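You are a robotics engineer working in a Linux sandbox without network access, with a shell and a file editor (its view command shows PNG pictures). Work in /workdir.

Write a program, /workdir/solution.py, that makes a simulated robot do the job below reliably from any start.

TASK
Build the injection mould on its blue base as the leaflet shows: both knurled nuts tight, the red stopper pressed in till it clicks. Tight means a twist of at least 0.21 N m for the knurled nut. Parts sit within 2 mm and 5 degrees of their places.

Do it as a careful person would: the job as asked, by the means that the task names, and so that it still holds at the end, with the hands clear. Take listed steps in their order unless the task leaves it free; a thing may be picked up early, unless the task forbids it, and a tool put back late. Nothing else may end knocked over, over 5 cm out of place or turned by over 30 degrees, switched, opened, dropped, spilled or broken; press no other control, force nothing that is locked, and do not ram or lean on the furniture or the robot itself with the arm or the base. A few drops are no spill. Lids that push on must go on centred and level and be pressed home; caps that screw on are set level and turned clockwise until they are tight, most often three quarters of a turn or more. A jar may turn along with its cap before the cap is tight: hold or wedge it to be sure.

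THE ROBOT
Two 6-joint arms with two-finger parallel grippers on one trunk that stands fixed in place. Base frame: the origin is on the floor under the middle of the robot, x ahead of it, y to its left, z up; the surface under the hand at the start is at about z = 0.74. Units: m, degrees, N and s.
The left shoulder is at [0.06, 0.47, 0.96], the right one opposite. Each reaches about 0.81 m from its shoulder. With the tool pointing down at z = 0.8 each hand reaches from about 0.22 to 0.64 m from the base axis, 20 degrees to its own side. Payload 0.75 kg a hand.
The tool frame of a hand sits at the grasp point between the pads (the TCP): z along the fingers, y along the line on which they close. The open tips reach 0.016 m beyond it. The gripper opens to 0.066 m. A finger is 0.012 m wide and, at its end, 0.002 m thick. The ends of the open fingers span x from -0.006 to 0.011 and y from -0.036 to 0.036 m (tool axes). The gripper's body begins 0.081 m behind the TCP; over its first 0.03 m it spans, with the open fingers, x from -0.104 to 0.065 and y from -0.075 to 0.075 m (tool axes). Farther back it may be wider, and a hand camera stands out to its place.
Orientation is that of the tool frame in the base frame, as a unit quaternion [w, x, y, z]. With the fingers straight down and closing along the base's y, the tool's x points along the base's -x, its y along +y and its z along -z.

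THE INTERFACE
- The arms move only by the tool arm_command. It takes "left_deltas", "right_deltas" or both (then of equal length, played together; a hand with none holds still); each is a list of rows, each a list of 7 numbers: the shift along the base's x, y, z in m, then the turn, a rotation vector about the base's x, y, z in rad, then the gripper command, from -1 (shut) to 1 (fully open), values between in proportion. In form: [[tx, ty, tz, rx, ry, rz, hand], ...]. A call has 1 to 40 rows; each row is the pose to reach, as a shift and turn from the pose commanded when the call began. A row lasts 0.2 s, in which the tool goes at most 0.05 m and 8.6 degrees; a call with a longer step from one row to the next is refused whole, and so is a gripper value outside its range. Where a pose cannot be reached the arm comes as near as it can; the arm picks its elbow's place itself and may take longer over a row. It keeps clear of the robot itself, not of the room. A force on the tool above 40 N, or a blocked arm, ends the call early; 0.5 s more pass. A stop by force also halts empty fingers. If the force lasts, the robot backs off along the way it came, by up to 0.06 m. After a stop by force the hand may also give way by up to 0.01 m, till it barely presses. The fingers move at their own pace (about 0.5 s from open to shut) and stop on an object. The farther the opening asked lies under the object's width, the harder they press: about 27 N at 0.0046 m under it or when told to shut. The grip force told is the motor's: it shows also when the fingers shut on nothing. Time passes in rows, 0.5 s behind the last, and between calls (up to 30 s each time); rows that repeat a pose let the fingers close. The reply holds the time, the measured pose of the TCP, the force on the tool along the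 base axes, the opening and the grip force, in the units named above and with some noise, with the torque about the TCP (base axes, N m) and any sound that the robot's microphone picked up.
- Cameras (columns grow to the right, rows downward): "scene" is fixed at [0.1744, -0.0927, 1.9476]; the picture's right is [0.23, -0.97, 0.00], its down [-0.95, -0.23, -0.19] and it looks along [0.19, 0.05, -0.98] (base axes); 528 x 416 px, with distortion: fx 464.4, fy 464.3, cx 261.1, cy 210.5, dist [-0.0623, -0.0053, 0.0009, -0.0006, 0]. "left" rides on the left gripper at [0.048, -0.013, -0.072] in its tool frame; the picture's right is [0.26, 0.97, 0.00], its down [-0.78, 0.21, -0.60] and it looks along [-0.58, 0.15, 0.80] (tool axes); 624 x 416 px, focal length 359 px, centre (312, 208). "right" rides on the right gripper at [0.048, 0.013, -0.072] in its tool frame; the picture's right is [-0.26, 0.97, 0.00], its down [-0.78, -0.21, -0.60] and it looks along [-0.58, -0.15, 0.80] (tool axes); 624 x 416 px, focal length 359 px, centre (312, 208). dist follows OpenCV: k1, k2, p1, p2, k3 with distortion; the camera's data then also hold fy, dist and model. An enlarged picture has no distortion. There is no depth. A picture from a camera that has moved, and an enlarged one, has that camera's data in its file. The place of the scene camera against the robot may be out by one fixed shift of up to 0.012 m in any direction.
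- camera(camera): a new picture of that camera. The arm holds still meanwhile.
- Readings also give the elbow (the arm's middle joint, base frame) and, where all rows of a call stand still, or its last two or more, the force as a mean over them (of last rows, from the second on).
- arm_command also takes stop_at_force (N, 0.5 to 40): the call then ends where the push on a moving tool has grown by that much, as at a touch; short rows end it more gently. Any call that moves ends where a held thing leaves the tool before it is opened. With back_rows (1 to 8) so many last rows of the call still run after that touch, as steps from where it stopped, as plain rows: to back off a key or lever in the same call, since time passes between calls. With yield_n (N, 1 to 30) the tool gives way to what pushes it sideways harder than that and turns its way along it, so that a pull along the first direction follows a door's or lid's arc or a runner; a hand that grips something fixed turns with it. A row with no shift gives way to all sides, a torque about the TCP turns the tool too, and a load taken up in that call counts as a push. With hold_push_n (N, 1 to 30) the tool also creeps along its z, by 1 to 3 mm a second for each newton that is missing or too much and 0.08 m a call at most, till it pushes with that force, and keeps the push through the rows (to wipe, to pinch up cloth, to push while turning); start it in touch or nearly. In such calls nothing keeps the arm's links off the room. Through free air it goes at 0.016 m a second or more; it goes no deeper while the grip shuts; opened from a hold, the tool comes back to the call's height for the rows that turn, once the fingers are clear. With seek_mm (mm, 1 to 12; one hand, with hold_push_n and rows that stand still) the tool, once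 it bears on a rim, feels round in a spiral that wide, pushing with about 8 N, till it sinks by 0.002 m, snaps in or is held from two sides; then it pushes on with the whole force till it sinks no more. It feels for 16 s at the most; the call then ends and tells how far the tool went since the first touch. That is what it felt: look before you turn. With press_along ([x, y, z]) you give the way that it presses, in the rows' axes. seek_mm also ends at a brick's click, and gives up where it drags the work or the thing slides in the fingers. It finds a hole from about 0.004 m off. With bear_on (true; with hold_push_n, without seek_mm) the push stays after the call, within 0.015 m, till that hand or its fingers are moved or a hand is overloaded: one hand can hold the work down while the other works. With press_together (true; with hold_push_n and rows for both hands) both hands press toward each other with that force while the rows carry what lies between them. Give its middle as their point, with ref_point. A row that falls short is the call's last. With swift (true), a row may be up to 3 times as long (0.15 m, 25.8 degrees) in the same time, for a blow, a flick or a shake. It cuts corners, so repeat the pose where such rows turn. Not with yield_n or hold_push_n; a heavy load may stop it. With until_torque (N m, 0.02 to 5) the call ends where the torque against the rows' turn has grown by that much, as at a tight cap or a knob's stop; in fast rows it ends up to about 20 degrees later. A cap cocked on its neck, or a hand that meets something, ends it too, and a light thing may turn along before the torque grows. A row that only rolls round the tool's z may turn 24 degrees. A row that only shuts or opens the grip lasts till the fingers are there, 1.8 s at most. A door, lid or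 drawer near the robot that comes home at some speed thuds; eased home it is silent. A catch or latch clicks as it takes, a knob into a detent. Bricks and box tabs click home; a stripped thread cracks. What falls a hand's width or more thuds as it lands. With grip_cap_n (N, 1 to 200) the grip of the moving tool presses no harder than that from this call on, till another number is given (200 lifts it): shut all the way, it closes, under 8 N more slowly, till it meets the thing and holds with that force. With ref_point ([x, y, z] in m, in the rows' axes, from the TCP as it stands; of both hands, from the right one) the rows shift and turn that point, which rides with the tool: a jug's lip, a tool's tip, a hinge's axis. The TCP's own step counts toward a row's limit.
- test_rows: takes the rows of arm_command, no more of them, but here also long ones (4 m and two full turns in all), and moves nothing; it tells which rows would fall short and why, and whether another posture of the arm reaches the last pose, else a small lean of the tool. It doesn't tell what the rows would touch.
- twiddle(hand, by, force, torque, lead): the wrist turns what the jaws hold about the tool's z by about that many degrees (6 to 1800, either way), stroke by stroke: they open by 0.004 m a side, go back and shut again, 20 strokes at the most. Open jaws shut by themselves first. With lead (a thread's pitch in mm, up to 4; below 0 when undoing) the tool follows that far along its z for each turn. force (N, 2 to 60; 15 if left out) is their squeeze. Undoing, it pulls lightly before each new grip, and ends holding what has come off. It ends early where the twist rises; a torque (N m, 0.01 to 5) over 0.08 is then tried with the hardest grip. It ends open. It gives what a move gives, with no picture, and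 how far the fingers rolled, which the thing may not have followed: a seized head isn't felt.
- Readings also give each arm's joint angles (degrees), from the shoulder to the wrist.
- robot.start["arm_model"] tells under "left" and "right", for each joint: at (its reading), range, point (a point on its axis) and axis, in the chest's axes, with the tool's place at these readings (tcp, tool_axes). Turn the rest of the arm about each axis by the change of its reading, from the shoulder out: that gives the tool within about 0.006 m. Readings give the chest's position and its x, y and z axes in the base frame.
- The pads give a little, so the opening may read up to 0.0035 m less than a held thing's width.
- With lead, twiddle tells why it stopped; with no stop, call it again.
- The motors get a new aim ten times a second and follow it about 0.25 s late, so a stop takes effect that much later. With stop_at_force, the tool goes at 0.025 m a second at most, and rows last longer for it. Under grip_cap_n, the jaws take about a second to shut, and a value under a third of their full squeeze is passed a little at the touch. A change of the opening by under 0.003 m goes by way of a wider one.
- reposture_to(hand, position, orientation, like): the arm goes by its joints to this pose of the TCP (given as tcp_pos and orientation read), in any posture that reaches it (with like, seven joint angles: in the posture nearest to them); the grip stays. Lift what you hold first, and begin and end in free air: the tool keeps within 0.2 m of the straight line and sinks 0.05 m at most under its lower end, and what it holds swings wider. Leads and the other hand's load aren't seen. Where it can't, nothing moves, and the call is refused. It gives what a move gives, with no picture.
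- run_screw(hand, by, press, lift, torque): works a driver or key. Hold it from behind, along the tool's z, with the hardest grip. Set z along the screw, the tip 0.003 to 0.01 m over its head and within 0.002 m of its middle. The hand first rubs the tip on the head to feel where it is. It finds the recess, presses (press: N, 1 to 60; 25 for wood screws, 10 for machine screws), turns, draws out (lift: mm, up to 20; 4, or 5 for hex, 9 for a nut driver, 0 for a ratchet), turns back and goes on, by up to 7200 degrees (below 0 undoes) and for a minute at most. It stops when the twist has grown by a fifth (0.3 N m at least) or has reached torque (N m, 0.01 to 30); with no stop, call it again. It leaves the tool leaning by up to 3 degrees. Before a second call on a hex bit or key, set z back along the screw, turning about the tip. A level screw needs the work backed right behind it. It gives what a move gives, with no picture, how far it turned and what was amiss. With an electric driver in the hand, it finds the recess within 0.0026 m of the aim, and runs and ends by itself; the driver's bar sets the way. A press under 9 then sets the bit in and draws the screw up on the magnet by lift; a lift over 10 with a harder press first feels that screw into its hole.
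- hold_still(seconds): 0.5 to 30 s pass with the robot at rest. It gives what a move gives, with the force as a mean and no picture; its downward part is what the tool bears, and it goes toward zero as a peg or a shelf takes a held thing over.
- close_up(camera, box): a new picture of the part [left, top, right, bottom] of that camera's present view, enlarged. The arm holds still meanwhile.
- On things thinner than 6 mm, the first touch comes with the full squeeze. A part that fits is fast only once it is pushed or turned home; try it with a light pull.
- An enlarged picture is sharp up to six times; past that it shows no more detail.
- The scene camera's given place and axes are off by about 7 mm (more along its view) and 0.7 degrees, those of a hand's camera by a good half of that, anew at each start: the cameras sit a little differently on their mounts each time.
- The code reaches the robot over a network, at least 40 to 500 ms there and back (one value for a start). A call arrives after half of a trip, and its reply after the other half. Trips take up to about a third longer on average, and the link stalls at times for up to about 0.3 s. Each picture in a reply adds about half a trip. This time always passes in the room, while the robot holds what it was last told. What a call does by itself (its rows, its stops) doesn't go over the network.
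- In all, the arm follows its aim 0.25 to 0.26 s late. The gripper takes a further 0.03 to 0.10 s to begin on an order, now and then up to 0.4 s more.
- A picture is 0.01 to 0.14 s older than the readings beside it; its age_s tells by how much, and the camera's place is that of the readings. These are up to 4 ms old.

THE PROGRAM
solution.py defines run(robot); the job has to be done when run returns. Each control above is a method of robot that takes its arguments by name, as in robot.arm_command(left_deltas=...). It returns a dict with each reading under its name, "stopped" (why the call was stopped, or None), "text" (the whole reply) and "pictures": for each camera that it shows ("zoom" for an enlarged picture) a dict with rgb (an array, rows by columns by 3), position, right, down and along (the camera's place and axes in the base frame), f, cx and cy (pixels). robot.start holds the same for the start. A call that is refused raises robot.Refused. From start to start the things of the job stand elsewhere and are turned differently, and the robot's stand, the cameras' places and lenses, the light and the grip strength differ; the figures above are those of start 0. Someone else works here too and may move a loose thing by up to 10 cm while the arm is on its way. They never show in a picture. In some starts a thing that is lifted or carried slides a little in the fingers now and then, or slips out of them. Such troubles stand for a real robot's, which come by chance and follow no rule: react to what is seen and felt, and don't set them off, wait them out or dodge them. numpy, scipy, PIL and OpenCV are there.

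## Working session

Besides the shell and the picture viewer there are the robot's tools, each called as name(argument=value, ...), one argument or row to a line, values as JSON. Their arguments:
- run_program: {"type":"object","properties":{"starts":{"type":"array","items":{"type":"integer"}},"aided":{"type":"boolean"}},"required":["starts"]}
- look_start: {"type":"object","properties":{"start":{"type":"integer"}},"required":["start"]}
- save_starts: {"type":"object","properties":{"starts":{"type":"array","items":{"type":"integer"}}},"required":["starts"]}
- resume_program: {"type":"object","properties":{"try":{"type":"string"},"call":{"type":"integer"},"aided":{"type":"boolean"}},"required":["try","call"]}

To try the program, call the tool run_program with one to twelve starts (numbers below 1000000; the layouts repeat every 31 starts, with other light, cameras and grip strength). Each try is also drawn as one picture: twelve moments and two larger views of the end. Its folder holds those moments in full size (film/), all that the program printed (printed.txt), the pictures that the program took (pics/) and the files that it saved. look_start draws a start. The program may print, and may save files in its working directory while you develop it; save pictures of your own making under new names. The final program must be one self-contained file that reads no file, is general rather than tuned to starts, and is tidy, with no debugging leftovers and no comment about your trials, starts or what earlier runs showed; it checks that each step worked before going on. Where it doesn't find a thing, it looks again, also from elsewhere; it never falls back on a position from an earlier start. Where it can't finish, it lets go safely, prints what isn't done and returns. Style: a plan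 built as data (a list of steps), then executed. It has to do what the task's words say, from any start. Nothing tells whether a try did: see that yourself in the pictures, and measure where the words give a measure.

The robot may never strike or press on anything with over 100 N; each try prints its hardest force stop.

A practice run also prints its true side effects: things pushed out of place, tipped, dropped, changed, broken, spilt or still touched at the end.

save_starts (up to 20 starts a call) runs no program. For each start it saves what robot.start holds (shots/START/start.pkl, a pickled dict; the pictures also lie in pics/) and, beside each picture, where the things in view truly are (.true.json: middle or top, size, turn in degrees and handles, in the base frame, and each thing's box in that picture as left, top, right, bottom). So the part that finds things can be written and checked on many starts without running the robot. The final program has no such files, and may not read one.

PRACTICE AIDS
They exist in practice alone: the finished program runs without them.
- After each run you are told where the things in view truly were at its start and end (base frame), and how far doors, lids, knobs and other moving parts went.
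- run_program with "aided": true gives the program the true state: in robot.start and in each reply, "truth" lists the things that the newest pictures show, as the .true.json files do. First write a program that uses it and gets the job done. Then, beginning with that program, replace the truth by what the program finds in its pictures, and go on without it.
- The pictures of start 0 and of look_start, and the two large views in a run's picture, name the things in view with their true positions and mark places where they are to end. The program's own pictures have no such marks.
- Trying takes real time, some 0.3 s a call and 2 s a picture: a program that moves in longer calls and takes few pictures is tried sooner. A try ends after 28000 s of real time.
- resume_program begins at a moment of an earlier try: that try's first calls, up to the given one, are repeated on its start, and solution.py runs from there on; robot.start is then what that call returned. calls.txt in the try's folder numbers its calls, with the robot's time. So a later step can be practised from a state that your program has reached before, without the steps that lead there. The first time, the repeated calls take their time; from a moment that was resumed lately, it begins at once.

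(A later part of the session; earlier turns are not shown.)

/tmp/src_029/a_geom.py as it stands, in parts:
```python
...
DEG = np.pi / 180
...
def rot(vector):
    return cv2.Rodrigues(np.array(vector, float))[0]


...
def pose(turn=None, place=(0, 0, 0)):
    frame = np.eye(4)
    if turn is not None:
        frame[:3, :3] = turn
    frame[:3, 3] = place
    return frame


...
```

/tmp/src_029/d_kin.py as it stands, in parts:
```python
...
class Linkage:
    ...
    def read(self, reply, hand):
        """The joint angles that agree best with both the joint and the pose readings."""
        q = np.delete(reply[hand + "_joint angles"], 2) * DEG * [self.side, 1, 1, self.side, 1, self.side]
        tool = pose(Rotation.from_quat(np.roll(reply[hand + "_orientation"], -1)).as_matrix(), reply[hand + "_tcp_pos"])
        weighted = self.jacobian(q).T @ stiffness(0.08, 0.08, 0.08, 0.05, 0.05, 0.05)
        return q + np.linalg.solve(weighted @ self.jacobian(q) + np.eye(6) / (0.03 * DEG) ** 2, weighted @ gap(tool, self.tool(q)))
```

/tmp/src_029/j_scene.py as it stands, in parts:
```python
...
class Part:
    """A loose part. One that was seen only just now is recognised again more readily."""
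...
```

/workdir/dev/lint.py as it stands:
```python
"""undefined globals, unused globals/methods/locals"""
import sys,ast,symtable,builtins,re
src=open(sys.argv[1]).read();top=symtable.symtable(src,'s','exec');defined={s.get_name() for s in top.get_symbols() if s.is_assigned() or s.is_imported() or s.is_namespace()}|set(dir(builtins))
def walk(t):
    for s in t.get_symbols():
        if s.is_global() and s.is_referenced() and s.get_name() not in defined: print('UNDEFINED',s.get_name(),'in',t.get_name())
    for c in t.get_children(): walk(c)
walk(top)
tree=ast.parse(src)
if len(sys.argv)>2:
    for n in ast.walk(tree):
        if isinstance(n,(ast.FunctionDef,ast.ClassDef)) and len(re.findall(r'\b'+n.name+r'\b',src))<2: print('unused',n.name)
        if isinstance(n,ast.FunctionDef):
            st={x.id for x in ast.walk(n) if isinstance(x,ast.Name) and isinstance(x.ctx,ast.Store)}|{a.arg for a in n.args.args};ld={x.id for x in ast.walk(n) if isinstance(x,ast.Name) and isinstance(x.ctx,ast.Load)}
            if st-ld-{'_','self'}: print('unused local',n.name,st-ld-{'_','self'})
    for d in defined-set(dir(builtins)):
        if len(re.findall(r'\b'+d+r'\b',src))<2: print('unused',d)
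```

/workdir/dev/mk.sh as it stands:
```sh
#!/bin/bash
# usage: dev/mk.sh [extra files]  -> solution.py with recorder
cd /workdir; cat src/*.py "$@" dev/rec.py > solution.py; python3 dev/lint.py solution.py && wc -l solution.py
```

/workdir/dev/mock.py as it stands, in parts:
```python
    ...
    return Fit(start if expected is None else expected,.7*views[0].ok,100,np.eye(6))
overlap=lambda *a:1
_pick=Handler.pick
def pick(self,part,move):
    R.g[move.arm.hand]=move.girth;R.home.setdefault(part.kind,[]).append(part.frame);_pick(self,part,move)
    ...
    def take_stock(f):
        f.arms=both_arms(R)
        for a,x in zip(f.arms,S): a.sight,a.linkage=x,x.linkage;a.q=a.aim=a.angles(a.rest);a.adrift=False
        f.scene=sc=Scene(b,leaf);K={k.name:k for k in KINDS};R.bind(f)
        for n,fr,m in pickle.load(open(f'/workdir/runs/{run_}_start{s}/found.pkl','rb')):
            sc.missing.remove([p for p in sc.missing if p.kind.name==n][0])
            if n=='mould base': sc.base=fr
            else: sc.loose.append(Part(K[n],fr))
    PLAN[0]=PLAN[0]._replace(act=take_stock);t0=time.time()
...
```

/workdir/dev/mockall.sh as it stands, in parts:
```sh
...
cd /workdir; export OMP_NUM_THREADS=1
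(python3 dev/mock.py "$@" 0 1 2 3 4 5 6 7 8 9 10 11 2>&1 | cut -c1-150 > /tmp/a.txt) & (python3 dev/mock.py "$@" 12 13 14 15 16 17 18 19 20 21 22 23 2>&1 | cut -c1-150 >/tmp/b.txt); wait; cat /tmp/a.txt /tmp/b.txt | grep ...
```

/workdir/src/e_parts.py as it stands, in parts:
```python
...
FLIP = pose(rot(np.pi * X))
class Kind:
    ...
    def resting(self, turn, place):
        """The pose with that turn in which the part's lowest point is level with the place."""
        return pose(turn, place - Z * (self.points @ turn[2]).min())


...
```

```bash
cd /workdir && export OMP_NUM_THREADS=1 && python3 - <<'E'
s=open('dev/mock.py').read()
s=s.replace("overlap=lambda *a:1\n","overlap=lambda *a:1\noverturned=lambda *a:False\n")
s=s.replace("            else: sc.loose.append(Part(K[n],fr))","            else:\n                if n in os.environ.get('FLIP','').split(','): fr=fr@FLIP\n                if n in os.environ.get('EDGE','').split(','): fr=K[n].resting((fr@pose(rot(X*90*DEG)))[:3,:3],fr[:3,3]-Z*K[n].size[2]/2)\n                sc.loose.append(Part(K[n],fr))")
open('dev/mock.py','w').write(s)
E
dev/mk.sh; (time FLIP="ejector plate" python3 dev/mock.py 5 2>&1 | grep -E "STEP|route|TROUBLE|Trouble|built|Not done|sim|HIT|Error|File" | head -50) & (time FLIP="core plate,cavity plate" python3 dev/mock.py 3 2>&1 | grep -E "STEP|route|TROUBLE|Trouble|built|Not done|sim|HIT|Error|File" > /tmp/c.txt); wait; head -70 /tmp/c.txt
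```

```text
2409 solution.py
0 STEP find the trays and the parts 1
0 STEP draw the base within easy reach 1
0   route spacer block [0, 33] 3.36 right lean 0 0 slack 92 70 roll -89 -8 tip [ 0.   0.  -2.6] checked 2 145
30 STEP draw the base within easy reach 2
67 STEP put the first spacer block on its pillar 1
67   route spacer block [0, 1] 3.88 right lean 0 0 slack 72 172 roll 81 -49 tip [0.  0.  7.4] checked 2 2
122 STEP put the second spacer block on its pillar 1
122   route spacer block [0, 1] 4.39 left lean 25 25 slack 53 94 roll -80 36 tip [2.75 0.   4.51] checked 2 2
166 STEP put the ejector plate on the guide pins 1
166   route ejector plate [0, 196, 37, 2] 18.97 left lean 35 54 slack 219 139 roll -66 121 tip [-1.43  0.    0.05] checked 28 365
201 STEP put the ejector plate on the guide pins 2
201   route ejector plate [0, 37, 2] 11.95 right lean 54 34 slack 60 129 roll -105 72 tip [-2.01  0.   -1.37] checked 19 365
238 STEP put the ejector plate on the guide pins 3
238   route ejector plate [0, 2] 6.4 right lean 0 0 slack 74 123 roll -59 -43 tip [16.  0.  0.] checked 5 5
280 STEP stand the first ejector pin on its head 1
280   route ejector pin [0, 1] 3.98 left lean 25 25 slack 201 31 roll 80 5 tip [1.69 0.   6.87] checked 2 2
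322 STEP stand the second ejector pin on its head 1
322   route ejector pin [0, 1] 4.43 left lean 19 19 slack 211 40 roll 80 26 tip [1.37 0.   6.74] checked 2 2
352 STEP put the retainer plate over the pins 1
352   route retainer plate [0, 4] 8.42 left lean 14 14 slack 188 15 roll 42 -157 tip [-0.52  0.   -0.43] checked 5 5
398 STEP put the first return spring on its guide pin 1
398   route return spring [0, 1] 5.59 right lean 25 25 slack 31 94 roll 145 -34 tip [-1.69  0.   -2.93] checked 4 4
441 STEP put the second return spring on its guide pin 1
441   route return spring [0, 2] 5.8 left lean 20 19 slack 21 57 roll 0 28 tip [1.37 0.   1.44] checked 4 4
478 STEP put the core plate on the pillars 1
478   route core plate [0, 1] 5.34 left lean 25 25 slack 30 46 roll -103 -151 tip [-0.85  0.   -1.81] checked 2 5
527 STEP put the first core insert into its pocket 1
527   route core insert [0, 1] 5.91 left lean 29 29 slack 259 48 roll -128 6 tip [1.   0.   3.07] checked 2 2
559 STEP put the second core insert into its pocket 1
559   route core insert [0, 1] 5.42 left lean 10 9 slack 253 10 roll -5 -158 tip [-0.61  0.    0.85] checked 2 2
594 STEP lay the cavity plate on the core plate 1
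594   route cavity plate [0, 1] 3.76 right lean 4 4 slack 236 142 roll -70 -48 tip [ 0.57  0.   -7.48] checked 2 2
640 STEP put the first guide bush on its pillar 1
640   route guide bush [0, 1] 4.42 right lean 0 0 slack 202 163 roll 4 -5 tip [0.  0.  7.6] checked 3 3
676 STEP put the second guide bush on its pillar 1
676   route guide bush [0, 1] 4.59 right lean 4 4 slack 353 65 roll -2 4 tip [-0.31  0.    7.61] checked 3 3
713 STEP put the top plate on the bushes 1
713   route top plate [0, 1] 4.6 right lean 20 25 slack 49 187 roll 9 -73 tip [ 1.69  0.   -3.13] checked 2 2
751 STEP screw the first knurled nut tight 1
751   route knurled nut [0, 1] 3.5 right lean 0 0 slack 266 163 roll -2 -5 tip [-2.5  0.  -3.5] checked 2 2
824 STEP screw the second knurled nut tight 1
824   route knurled nut [0, 1] 3.82 right lean 0 0 slack 53 83 roll 36 5 tip [-2.5  0.  -3.5] checked 2 2
889 STEP put the sprue bush into the top plate 1
889   route sprue bush [0, 1] 3.51 right lean 0 0 slack 279 122 roll 5 0 tip [0.  0.  5.5] checked 2 2
920 STEP put the locating ring round the sprue bush 1
920   route locating ring [0, 1] 4.11 right lean 0 0 slack 208 122 roll 2 0 tip [ 0.  0. -3.] checked 2 2
949 STEP press the stopper in till it clicks 1
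949   route dust stopper [0, 1] 3.86 right lean 0 0 slack 313 118 roll 4 0 tip [0.  0.  2.1] checked 2 2
The mould is built.
sim 985 s, 96 pics, cpu 38 {'draw the base within easy re': 2, 'put the ejector plate on the': 3}
0 STEP find the trays and the parts 1
0 STEP draw the base within easy reach 1
0   route guide bush [0, 1] 3.53 right lean 9 9 slack 52 115 roll 7 -8 tip [ 1.13  0.   -2.8 ] checked 2 57
28 STEP draw the base within easy reach 2
28   route guide bush [0, 1] 3.56 right lean 10 9 slack 35 235 roll 0 0 tip [ 1.13  0.   -2.8 ] checked 2 57
55 STEP draw the base within easy reach 3
93 STEP put the first spacer block on its pillar 1
93   route spacer block [0, 1] 4.29 left lean 11 9 slack 82 37 roll 62 32 tip [0.69 0.   7.46] checked 2 2
138 STEP put the second spacer block on its pillar 1
138   route spacer block [0, 1] 3.91 left lean 2 0 slack 96 104 roll 61 35 tip [0.  0.  7.4] checked 2 2
180 STEP put the ejector plate on the guide pins 1
180   route ejector plate [0, 2] 6.61 left lean 0 0 slack 180 43 roll -128 31 tip [16.  0.  0.] checked 5 5
229 STEP stand the first ejector pin on its head 1
229   route ejector pin [0, 1] 3.27 left lean 4 4 slack 173 57 roll 6 17 tip [0.35 0.   6.52] checked 2 2
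268 STEP stand the second ejector pin on its head 1
268   route ejector pin [0, 1] 3.09 left lean 0 0 slack 176 68 roll -1 3 tip [0.  0.  6.5] checked 2 2
302 STEP put the retainer plate over the pins 1
302   route retainer plate [0, 1] 5.43 left lean 6 4 slack 223 34 roll 57 29 tip [ 7.69  0.   -2.49] checked 3 5
345 STEP put the first return spring on its guide pin 1
345   route return spring [0, 5, 1] 9.13 left lean 40 39 slack 33 238 roll -18 -132 tip [ 4.18  0.   -5.28] checked 5 60
373 STEP put the first return spring on its guide pin 2
373   route return spring [0, 1] 4.46 left lean 9 9 slack 152 62 roll 0 -144 tip [-0.69  0.   -3.24] checked 3 4
404 STEP put the second return spring on its guide pin 1
404   route return spring [0, 2] 5.9 left lean 20 19 slack 16 143 roll 3 52 tip [1.37 0.   1.44] checked 4 4
437 STEP put the core plate on the pillars 1
437   route core plate [0, 118, 1] 12.22 left lean 45 45 slack 51 100 roll 105 29 tip [ 1.77 -0.   -0.23] checked 3 365
462 STEP put the core plate on the pillars 2
462   route core plate [0, 1] 5.12 left lean 60 29 slack 304 143 roll -24 64 tip [ 3.   0.  -5.2] checked 2 5
513 STEP put the first core insert into its pocket 1
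513   route core insert [0, 1] 4.17 left lean 5 4 slack 74 56 roll -8 1 tip [0.31 0.   0.81] checked 2 2
545 STEP put the second core insert into its pocket 1
545   route core insert [0, 1] 3.9 left lean 0 0 slack 208 66 roll 4 3 tip [0.  0.  0.8] checked 2 2
580 STEP lay the cavity plate on the core plate 1
580   route cavity plate [0, 130, 1] 11.56 right lean 29 60 slack 242 95 roll -113 37 tip [1.25 0.   0.17] checked 8 362
611 STEP lay the cavity plate on the core plate 2
611   route cavity plate [0, 1] 4.54 right lean 60 29 slack 221 133 roll -35 -60 tip [ 3.25  0.   -6.63] checked 2 2
664 STEP put the first guide bush on its pillar 1
664   route guide bush [0, 1] 4.55 right lean 0 0 slack 78 88 roll -6 -4 tip [0.  0.  7.6] checked 3 3
700 STEP put the second guide bush on its pillar 1
700   route guide bush [0, 1] 4.94 right lean 10 9 slack 235 27 roll 0 1 tip [0.61 0.   7.65] checked 3 3
737 STEP put the top plate on the bushes 1
737   route top plate [0, 1] 4.7 right lean 19 25 slack 52 117 roll -16 -50 tip [ 1.69  0.   -3.13] checked 2 2
775 STEP screw the first knurled nut tight 1
775   route knurled nut [0, 1] 3.66 right lean 0 0 slack 224 88 roll 31 -4 tip [-2.5  0.  -3.5] checked 2 2
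826 STEP screw the second knurled nut tight 1
826   route knurled nut [0, 9, 1] 8.98 right lean 30 29 slack 162 32 roll 16 119 tip [-4.17  0.   -1.71] checked 4 58
853 STEP screw the second knurled nut tight 2
853   route knurled nut [0, 1] 4.27 left lean 0 0 slack 15 96 roll -1 5 tip [-2.5  0.  -3.5] checked 2 2
912 STEP put the sprue bush into the top plate 1
912   route sprue bush [0, 1] 3.75 right lean 4 4 slack 281 56 roll -8 -1 tip [0.35 0.   5.52] checked 2 2
950 STEP put the locating ring round the sprue bush 1
950   route locating ring [0, 1] 4.6 right lean 0 9 slack 66 75 roll 86 -1 tip [ 0.61  0.   -2.95] checked 2 2
982 STEP press the stopper in till it clicks 1
982   route dust stopper [0, 1] 4.06 right lean 4 4 slack 168 53 roll 7 -1 tip [0.31 0.   2.11] checked 2 2
The mould is built.
sim 1014 s, 105 pics, cpu 45 {'draw the base within easy re': 3, 'put the first return spring ': 2, 'put the core plate on the pi': 2, 'lay the cavity plate on the ': 2, 'screw the second knurled nut': 2}
real	0m38.560s
user	0m36.047s
sys	0m1.711s

real	0m45.679s
user	0m42.696s
sys	0m2.552s
```

```bash
cd /workdir && export OMP_NUM_THREADS=1 && cat dev/resume.py && python3 dev/resume.py 029_36 148 && tail -c 1500 /tmp/state.py && dev/mk.sh /tmp/state.py; sed -n 135,155p runs/029_start36/calls.txt | cut -c1-120; cat dev/n.sh
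```

```text
"""resume.py RUN_START CALL -> /tmp/state.py : the last state noted at or before that call; Fitter(robot) then starts from it"""
import sys,pickle
log,notes=pickle.load(open('runs/'+sys.argv[1].replace('_','_start')+'/log.pkl','rb'))
c,p,t,kw=[n for n in notes if n[3].get('state') and n[0]<=int(sys.argv[2])][-1];print('state at call',c,t)
st={k:v for k,v in log[0][2].items() if k not in('truth','text')}
open('/tmp/state.py','w').write(f'''

_STATE={kw['state']!r}
_START={pickle.dumps(st)!r}
_init=Watcher.__init__
def _resumed(f,robot):
    import pickle
    now,S=robot.start,pickle.loads(_STATE);robot.start=pickle.loads(_START);K={{k.name:k for k in KINDS}}
    for p in robot.start['pictures'].values(): p['rgb']=np.zeros((416,624,3),np.uint8)
    _init(f,robot);f.arms=both_arms(robot)
    now=robot.hold_still(seconds=0.5)
    frame,hulls,rods,pins=S['bench'];f.scene=s=Scene(Bench(frame,Shape(hulls,rods),pins),S['leaflet'])
    for a,(e,m,b,adrift,opening,aim,q,w) in zip(f.arms,S['arms']):
        a.linkage.errors,a.sight.mount,a.sight.backdrop,a.opening=e,m,(b,s.bench.trays),opening;a.read(now)
    s.base,s.placed=S['base'],S['placed']
    s.fitted=[k for n,x,*_ in S['fitted'] for k in _seats() if (k.kind.name,k.x)==(n,x)]
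    s.loose,s.missing=([Part(K[n],*r) for n,*r in S[k]] for k in('loose','missing'))
Watcher.__init__=_resumed
''')
state at call 148 STEP put the ejector plate on the guide pins 3
\xec\xcd\x9e\x83\xe4%\xafG?\xdb\xdaQ\x19\xce\x07_G\xbf\x95\xcf\xaa\xcd\x9e\x83\xe4e]\x94(G\xbf\xdb\xdb\xf4\x87\xfc\xb9$G?\xec\xcfA\xf2\x12\xd7sG?\x1a6\xe2\xeb\x1cC-e]\x94(G\xbf\x92T`\xaad\xc2\xf8G\xbf\x81hr\xb0 \xc4\x9cG\xbf\xef\xfe\\\x91\xd1N<eeh\xc4]\x94(\x89\x89\x89\x89\x89\x89\x89eh\xc6]\x94(G?\xd82\xcaW\xa7\x86\xc2G\xbf\xd4<\x9e\xec\xbf\xb1[G?\xb8$\x0bx\x03F\xdceh\xc8]\x94(]\x94(G\xbf\xef\xff.H\xe8\xa7\x1eG\xbf_!-w1\x8f\xc5G?\x91\x82\xa9\x93\x0b\xe0\xdfe]\x94(G\xbfa4\x04\xeaJ\x8c\x15G?\xf0\x00\x00\x00\x00\x00\x00G\xbf\x81hr\xb0 \xc4\x9ce]\x94(G\xbf\x91\x82\xa9\x93\x0b\xe0\xdfG\xbf\x81hr\xb0 \xc4\x9cG\xbf\xef\xfe\\\x91\xd1N<eeuuu.'
_init=Watcher.__init__
def _resumed(f,robot):
    import pickle
    now,S=robot.start,pickle.loads(_STATE);robot.start=pickle.loads(_START);K={k.name:k for k in KINDS}
    for p in robot.start['pictures'].values(): p['rgb']=np.zeros((416,624,3),np.uint8)
    _init(f,robot);f.arms=both_arms(robot)
    now=robot.hold_still(seconds=0.5)
    frame,hulls,rods,pins=S['bench'];f.scene=s=Scene(Bench(frame,Shape(hulls,rods),pins),S['leaflet'])
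    for a,(e,m,b,adrift,opening,aim,q,w) in zip(f.arms,S['arms']):
        a.linkage.errors,a.sight.mount,a.sight.backdrop,a.opening=e,m,(b,s.bench.trays),opening;a.read(now)
    s.base,s.placed=S['base'],S['placed']
    s.fitted=[k for n,x,*_ in S['fitted'] for k in _seats() if (k.kind.name,k.x)==(n,x)]
    s.loose,s.missing=([Part(K[n],*r) for n,*r in S[k]] for k in('loose','missing'))
Watcher.__init__=_resumed
2427 solution.py
135 284.6 s camera
136 285.5 s arm_command
137 287.3 s arm_command
138 289.1 s arm_command
139 290.6 s arm_command
140 294.9 s arm_command
141 296.7 s arm_command
142 297.5 s reposture_to
143 299.3 s arm_command
144 300.1 s reposture_to
145 305.7 s arm_command
146 305.8 s camera
147 309.9 s arm_command
148 310.0 s camera
149 316.6 s arm_command
150 316.8 s camera
151 317.7 s arm_command
152 319.5 s arm_command
153 321.3 s arm_command
154 322.8 s arm_command
155 328.9 s arm_command
#!/bin/bash
# n.sh RUN_START [grep -v pattern]
d=/workdir/runs/${1/_/_start}; cat $d/printed.txt | tail -5; grep -v -E "${2:-follow|found|calibration}" $d/notes.txt | tr -s ' ' | sed 's/\[ /[/g; s/ \]/]/g' | cut -c1-170
```

resume_program(
  try="029_start36",
  call=148,
  aided=true,
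)

```text
start 36: the program ran to its end; ended at 1317 s after 532 calls; force stops 0; side effects: none; picture: runs/030_start36/film.png
truly, at the start (base frame, m): mould base middle [0.484, -0.08, 0.803], turned -85.0 degrees; ejector plate middle [0.385, 0.135, 0.753], turned -90.0 degrees; retainer plate middle [0.385, 0.27, 0.752], turned -90.0 degrees; core plate middle [0.595, 0.15, 0.756], turned -90.0 degrees; cavity plate middle [0.39, -0.3, 0.758], turned -90.0 degrees; top plate middle [0.678, -0.389, 0.752], turned -179.0 degrees; spacer block middle [0.515, 0.084, 0.769], turned 17.0 degrees; ejector pin middle [0.46, 0.295, 0.779], turned -90.0 degrees; return spring middle [0.447, 0.06, 0.759], turned 99.0 degrees; core insert middle [0.372, 0.417, 0.749], turned 68.0 degrees; guide bush middle [0.289, -0.476, 0.755], turned -141.0 degrees; spacer block middle [0.336, -0.037, 0.761], turned 58.0 degrees; ejector pin middle [0.46, 0.235, 0.779], turned -90.0 degrees; return spring middle [0.682, 0.251, 0.751], turned -159.0 degrees; core insert middle [0.42, 0.373, 0.749], turned -111.0 degrees; guide bush middle [0.448, -0.386, 0.763], turned 69.0 degrees
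truly, at the end (base frame, m): mould base middle [0.353, -0.103, 0.803], turned -86.0 degrees; core plate middle [0.353, -0.103, 0.809], turned -86.0 degrees; cavity plate middle [0.352, -0.103, 0.827], turned 94.0 degrees; top plate middle [0.354, -0.103, 0.843], turned -86.0 degrees; spacer block middle [0.349, -0.045, 0.779], turned -86.0 degrees; ejector pin middle [0.351, -0.086, 0.795], turned -129.0 degrees; core insert middle [0.352, -0.087, 0.818], turned 88.0 degrees; ejector pin middle [0.354, -0.12, 0.795], turned -85.0 degrees; core insert middle [0.354, -0.121, 0.818], turned -134.0 degrees; guide bush middle [0.357, -0.161, 0.832], turned 103.0 degrees; sprue bush middle [0.353, -0.103, 0.847], turned -166.0 degrees; locating ring middle [0.352, -0.103, 0.854], turned 85.0 degrees; knurled nut middle [0.356, -0.161, 0.856], turned -52.0 degrees; knurled nut middle [0.349, -0.045, 0.856], turned 99.0 degrees; dust stopper middle [0.353, -0.103, 0.866], turned 173.0 degrees; cavity parts board middle [0.485, -0.35, 0.75], turned -90.0 degrees
Trouble: the ejector plate has moved
Trouble: the retainer plate has turned in the fingers
Trouble: the arm was stopped: stopped in row 18 (left hand): the held thing left the tool; the commanded pose is now the measured one
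The mould is built.
```

```bash
cd /workdir; dev/n.sh 030_36 "follow|calibration|roll|settled" | head -120
```

```text
Trouble: the ejector plate has moved
Trouble: the retainer plate has turned in the fingers
Trouble: the arm was stopped: stopped in row 18 (left hand): the held thing left the tool; the commanded pose is now the measured one
The mould is built.
 311.1 c1 p0 TRUE spacer block [58.14 -0.52] [18. 61.] 0 0.00
 311.1 c1 p0 TRUE spacer block [-58.06 1.51] [18. 61.] 0 0.00
 311.1 c1 p0 STEP put the ejector plate on the guide pins 1
 318.1 c4 p1 confirm ejector plate 0.87 [0.05 -0.37 -0.9 -163.73 73.59 0.82]
 318.1 c4 p1 TROUBLE Trouble('the ejector plate has moved')
 320.9 c6 p1 STEP put the ejector plate on the guide pins 2
 328.2 c9 p2 confirm ejector plate 0.87 [0.59 -0.54 -0.61 0.12 -0.27 -0.06]
 334.3 c13 p2 gripped ejector plate 49.50 of 49.90 32.90
 342.2 c16 p3 grip ejector plate 0.81 [0.25 0.18 -0.33 -0.19 -0.23 0.06]
 351.1 c22 p4 confirm ejector plate 0.78 [0.04 0.67 -2.14 0.05 0.09 0.04]
 351.1 c22 p4 STEP put the ejector plate on the guide pins 3
 361.5 c25 p5 confirm ejector plate 0.60 [0.72 -0.22 -0.56 -0.16 -0.33 -0.06]
 368.1 c29 p5 gripped ejector plate 49.50 of 49.90 32.80
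 375.6 c32 p6 grip ejector plate 0.79 [1.07 0.15 -0.44 0.57 0.17 0.12]
 383.3 c38 p7 confirm ejector plate 0.81 [-0.74 0.47 -1.79 0.46 0.07 0.32]
 383.3 c38 p7 STEP put the ejector plate on the guide pins 4
 386.8 c40 p8 confirm ejector plate 0.81 [0.52 -0.01 -0.17 0.36 -0.04 -0.03]
 392.4 c44 p8 gripped ejector plate 49.60 of 49.90 32.60
 392.4 c44 p8 vantage 1.48 0.56 [43.3 25. 0. 0.]
 402.0 c47 p9 grip ejector plate 0.82 [0.62 0.21 -0.77 0.27 0.52 0.02]
 402.0 c48 p10 mould 0.69 97.62 [-0.63 -1.17 -0.69 -0.16 -0.03 -0.04]
 411.3 c51 p10 sunk 53 [-0.46 -0.65 52.78] OK
 411.3 c52 p11 grip ejector plate 0.82 [0.03 -0.02 -0.06 -0.05 -0.05 -0.09]
 413.9 c53 p11 sunk 21 [-0.49 -1.02 21.39] OK
 419.7 c57 p12 mould 0.74 214.37 [-0.04 -0.25 -1.14 -0.32 0.15 -0.14]
 419.7 c57 p12 seated ejector plate 0.84 [-0.64 0.4 -1.3 -0.38 1.04 0.25]
 419.7 c57 p12 TRUE ejector plate [0.07 1.] [18. 28.] 0 0.00
 419.7 c57 p12 STEP stand the first ejector pin on its head 1
 430.3 c60 p13 confirm ejector pin 0.66 [1.24 -0.76 0.06 -0. 0. -0.]
 436.9 c64 p13 gripped ejector pin 4.80 of 6.00 32.80
 436.9 c64 p13 vantage 0.49 0.39 [12.5 21.65 0. 0.]
 443.2 c66 p14 grip ejector pin 0.70 [0.35 0.18 -0.17 -0.12 -0.04 0.05]
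 443.2 c67 p15 mould 0.65 114.27 [0.62 1.09 -0.77 0.2 0.12 0.38]
 451.5 c70 p15 gauge [-8.25 -1.85 27.38]
 457.1 c73 p15 sunk [1.21 -1.68 27.87]
 463.9 c77 p15 sunk [0.99 -1.46 27.42]
 471.7 c82 p15 sunk [0.01 -0.47 23.81]
 474.9 c85 p16 mould 0.72 144.60 [0.06 0.48 -1.3 0.14 0.08 -0.2]
 474.9 c85 p16 seated ejector pin 0.66 [0.23 0.51 0.15 -0.15 0.27 0.]
 474.9 c85 p16 TRUE ejector pin [-16.95 1.32] [24. 87.] 0 1.00
 474.9 c85 p16 STEP stand the second ejector pin on its head 1
 481.2 c87 p17 confirm ejector pin 0.50 [1.29 -0.55 0.12 0.02 0.06 -0.]
 487.2 c91 p17 gripped ejector pin 4.40 of 6.00 33.20
 487.2 c91 p17 vantage 0.47 0.47 [0. 0. 0. 0.]
 493.9 c93 p18 grip ejector pin 0.69 [0.6 0.22 0.06 -0.11 -0.27 0.03]
 493.9 c94 p19 mould 0.61 109.95 [-0.18 -0.62 -1.1 0.02 0.07 0.02]
 498.0 c96 p19 gauge [-8.73 -0.6 27.78]
 503.4 c99 p19 sunk [0.51 -0.94 24.18]
 507.2 c102 p20 mould 0.69 163.12 [-0.64 0.11 -1.17 -0.14 -0.06 0.49]
 507.2 c102 p20 seated ejector pin 0.66 [-0.23 -0.29 0.14 0.2 0.13 0.]
 507.2 c102 p20 TRUE ejector pin [16.11 0.6] [24. 87.] 0 -44.00
 507.2 c102 p20 TRUE ejector pin [-16.94 1.47] [24. 87.] 0 1.00
 507.2 c102 p20 STEP put the retainer plate over the pins 1
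 512.5 c104 p21 confirm retainer plate 0.81 [1.96 -1. 0.92 0.44 -1.26 -0.05]
 518.8 c108 p21 gripped retainer plate 49.10 of 50.00 32.80
 518.8 c108 p21 vantage 1.68 0.66 [64.95 37.5 0. 0.]
 527.5 c111 p22 grip retainer plate 0.82 [-0.71 0.17 0.48 -0.46 -0.48 -0.08]
 527.5 c112 p23 mould 0.65 141.53 [0.19 -0.96 -1.32 0.14 0.03 -0.6]
 534.6 c114 p23 sunk 80 [-0.09 -1.36 84.11] BLOCKED
 536.2 c116 p24 grip retainer plate 0.84 [0.37 -0.02 -0.12 0.31 7.59 0.01]
 539.5 c117 p24 TROUBLE Trouble('the retainer plate has turned in the fingers')
 546.5 c119 p25 grip retainer plate 0.85 [-0.08 -0. 0. -0.07 0.33 0.08]
 555.2 c125 p26 confirm retainer plate 0.85 [0.98 -0.2 0.31 -0.01 -0.1 0.08]
 563.8 c128 p27 mould 0.69 372.42 [-0.13 0.77 -0.27 -0.36 -0.02 -0.16]
 563.8 c128 p27 seated ejector pin 0.67 [0.26 -0.11 0.02 0.4 0.06 0.]
 566.6 c130 p28 mould 0.66 394.81 [0.21 0.06 -0.31 -0.3 -0.07 -0.14]
 566.6 c130 p28 seated ejector pin 0.65 [0.12 -0.07 -0.03 0.21 0.13 -0.]
 566.6 c130 p28 STEP put the retainer plate over the pins 2
 575.2 c133 p29 confirm retainer plate 0.84 [-0.04 -0.03 -0.15 0. -0.05 -0.03]
 581.3 c137 p29 gripped retainer plate 49.10 of 50.00 33.20
 581.3 c137 p29 vantage 1.70 0.88 [50. 86.6 0. 0.]
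 587.6 c139 p30 grip retainer plate 0.85 [-0.21 0.15 -0.12 -0.16 -0.01 0.1]
 587.6 c140 p31 mould 0.67 105.62 [0.68 0.32 -0.12 0.2 0.11 -0.02]
 595.7 c142 p31 sunk 80 [0.36 -1.45 84.58] BLOCKED
 597.3 c144 p32 grip retainer plate 0.84 [-0.08 -0.01 -0.55 0.28 -4.98 -0.01]
 597.3 c145 p33 mould 0.68 46.76 [-0.34 -0.3 -0.07 0. -0.08 0.29]
 601.1 c146 p33 sunk 80 [1.02 -1.49 86.6] BLOCKED
 605.4 c148 p33 sunk 80 [-0.37 -0.35 80.4] OK
 605.4 c149 p34 grip retainer plate 0.85 [0. 0. 0.04 -0.22 -0.01 -0.08]
 609.8 c151 p34 sunk 53 [0.94 -1.03 57.64] BLOCKED
 611.4 c153 p35 grip retainer plate 0.85 [-0. 0. -0.09 -0.08 -0.56 -0.04]
 611.4 c154 p36 mould 0.67 132.57 [0.19 -0.16 -0.46 0.01 0.08 0.08]
 614.3 c155 p36 sunk 53 [0. 0.35 52.64] OK
 614.3 c156 p37 grip retainer plate 0.85 [-0.04 -0. -0.02 0.04 0.01 0.04]
 616.4 c157 p37 sunk 37 [-0.25 0.43 37.3] OK
 623.2 c161 p38 mould 0.68 274.81 [-0.1 -0.22 -0.25 0.21 -0.12 -0.18]
 623.2 c161 p38 seated retainer plate 0.88 [0.67 0.39 0.16 0.21 0.06 -0.02]
 623.2 c161 p38 TRUE retainer plate [0.07 1.] [28. 37.] 0 180.00
 623.2 c161 p38 STEP put the first return spring on its guide pin 1
 637.1 c164 p39 confirm return spring 0.64 [-0.46 -0.96 0.55 0.05 -0.01 -0.01]
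 643.1 c168 p39 gripped return spring 12.60 of 13.60 33.20
 643.1 c168 p39 vantage 0.17 0.17 [0. 0. 17.07 0.]
 653.1 c171 p40 grip return spring 0.53 [0.02 0.3 0.07 -0.02 0.91 -0.01]
 653.1 c172 p41 mould 0.68 259.75 [-0.81 0.13 -0.39 -0.31 -0.07 -0.03]
 658.4 c174 p41 sunk 54 [0.16 0.15 54.22] OK
 660.4 c175 p41 sunk 34.80 [0.48 -0.18 37.64] OK
 664.2 c178 p42 mould 0.63 293.70 [-0.16 -0.09 -0.86 -0.21 -0.03 0.1]
 664.2 c178 p42 seated return spring 0.67 [0.06 -0.58 1.44 -0.17 -0.15 -0.]
 664.2 c178 p42 TRUE return spring [-34.13 -0.44] [37. 60.] 0 33.00
 664.2 c178 p42 STEP put the second return spring on its guide pin 1
 675.7 c181 p43 confirm return spring 0.94 [0.14 0.76 -0.16 0.16 0.17 -0.02]
 681.5 c185 p43 gripped return spring 12.80 of 13.60 32.40
 681.5 c185 p43 vantage 0.70 0.52 [0. 50. 0. 0.]
 688.5 c187 p44 grip return spring 0.64 [-0.23 0.14 -0.27 0.2 -0.11 -0.08]
 688.5 c188 p45 mould 0.70 161.31 [1.37 -0.3 -1.22 -0.02 0.01 -0.02]
 697.9 c191 p45 sunk 54 [-0.34 1.14 53.21] OK
 699.7 c192 p45 sunk 40.80 [-0.63 -0.06 41.97] OK
 702.5 c195 p46 mould 0.62 173.36 [-0.35 1.17 -0.98 0.1 0.01 0.1]
 702.5 c195 p46 seated return spring 0.00 [0. 0. 0. 0. 0. 0.]
 707.1 c197 p47 mould 0.67 228.80 [-0.48 0.22 -0.8 0.2 0.14 0.18]
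 707.1 c197 p47 seated return spring 0.61 [-0.28 0.02 0.2 -0.44 -0.7 -0.]
 707.1 c197 p47 TRUE return spring [-34.13 -0.28] [37. 60.] 0 33.00
 707.1 c197 p47 TRUE return spring [34.13 0.28] [37. 60.] 0 205.00
 707.1 c197 p47 STEP put the core plate on the pillars 1
 711.9 c199 p48 confirm core plate 0.83 [1.03 0.21 -0.06 0.15 0.03 0.24]
 717.2 c202 p48 gripped core plate 55.90 of 56.00 33.10
```

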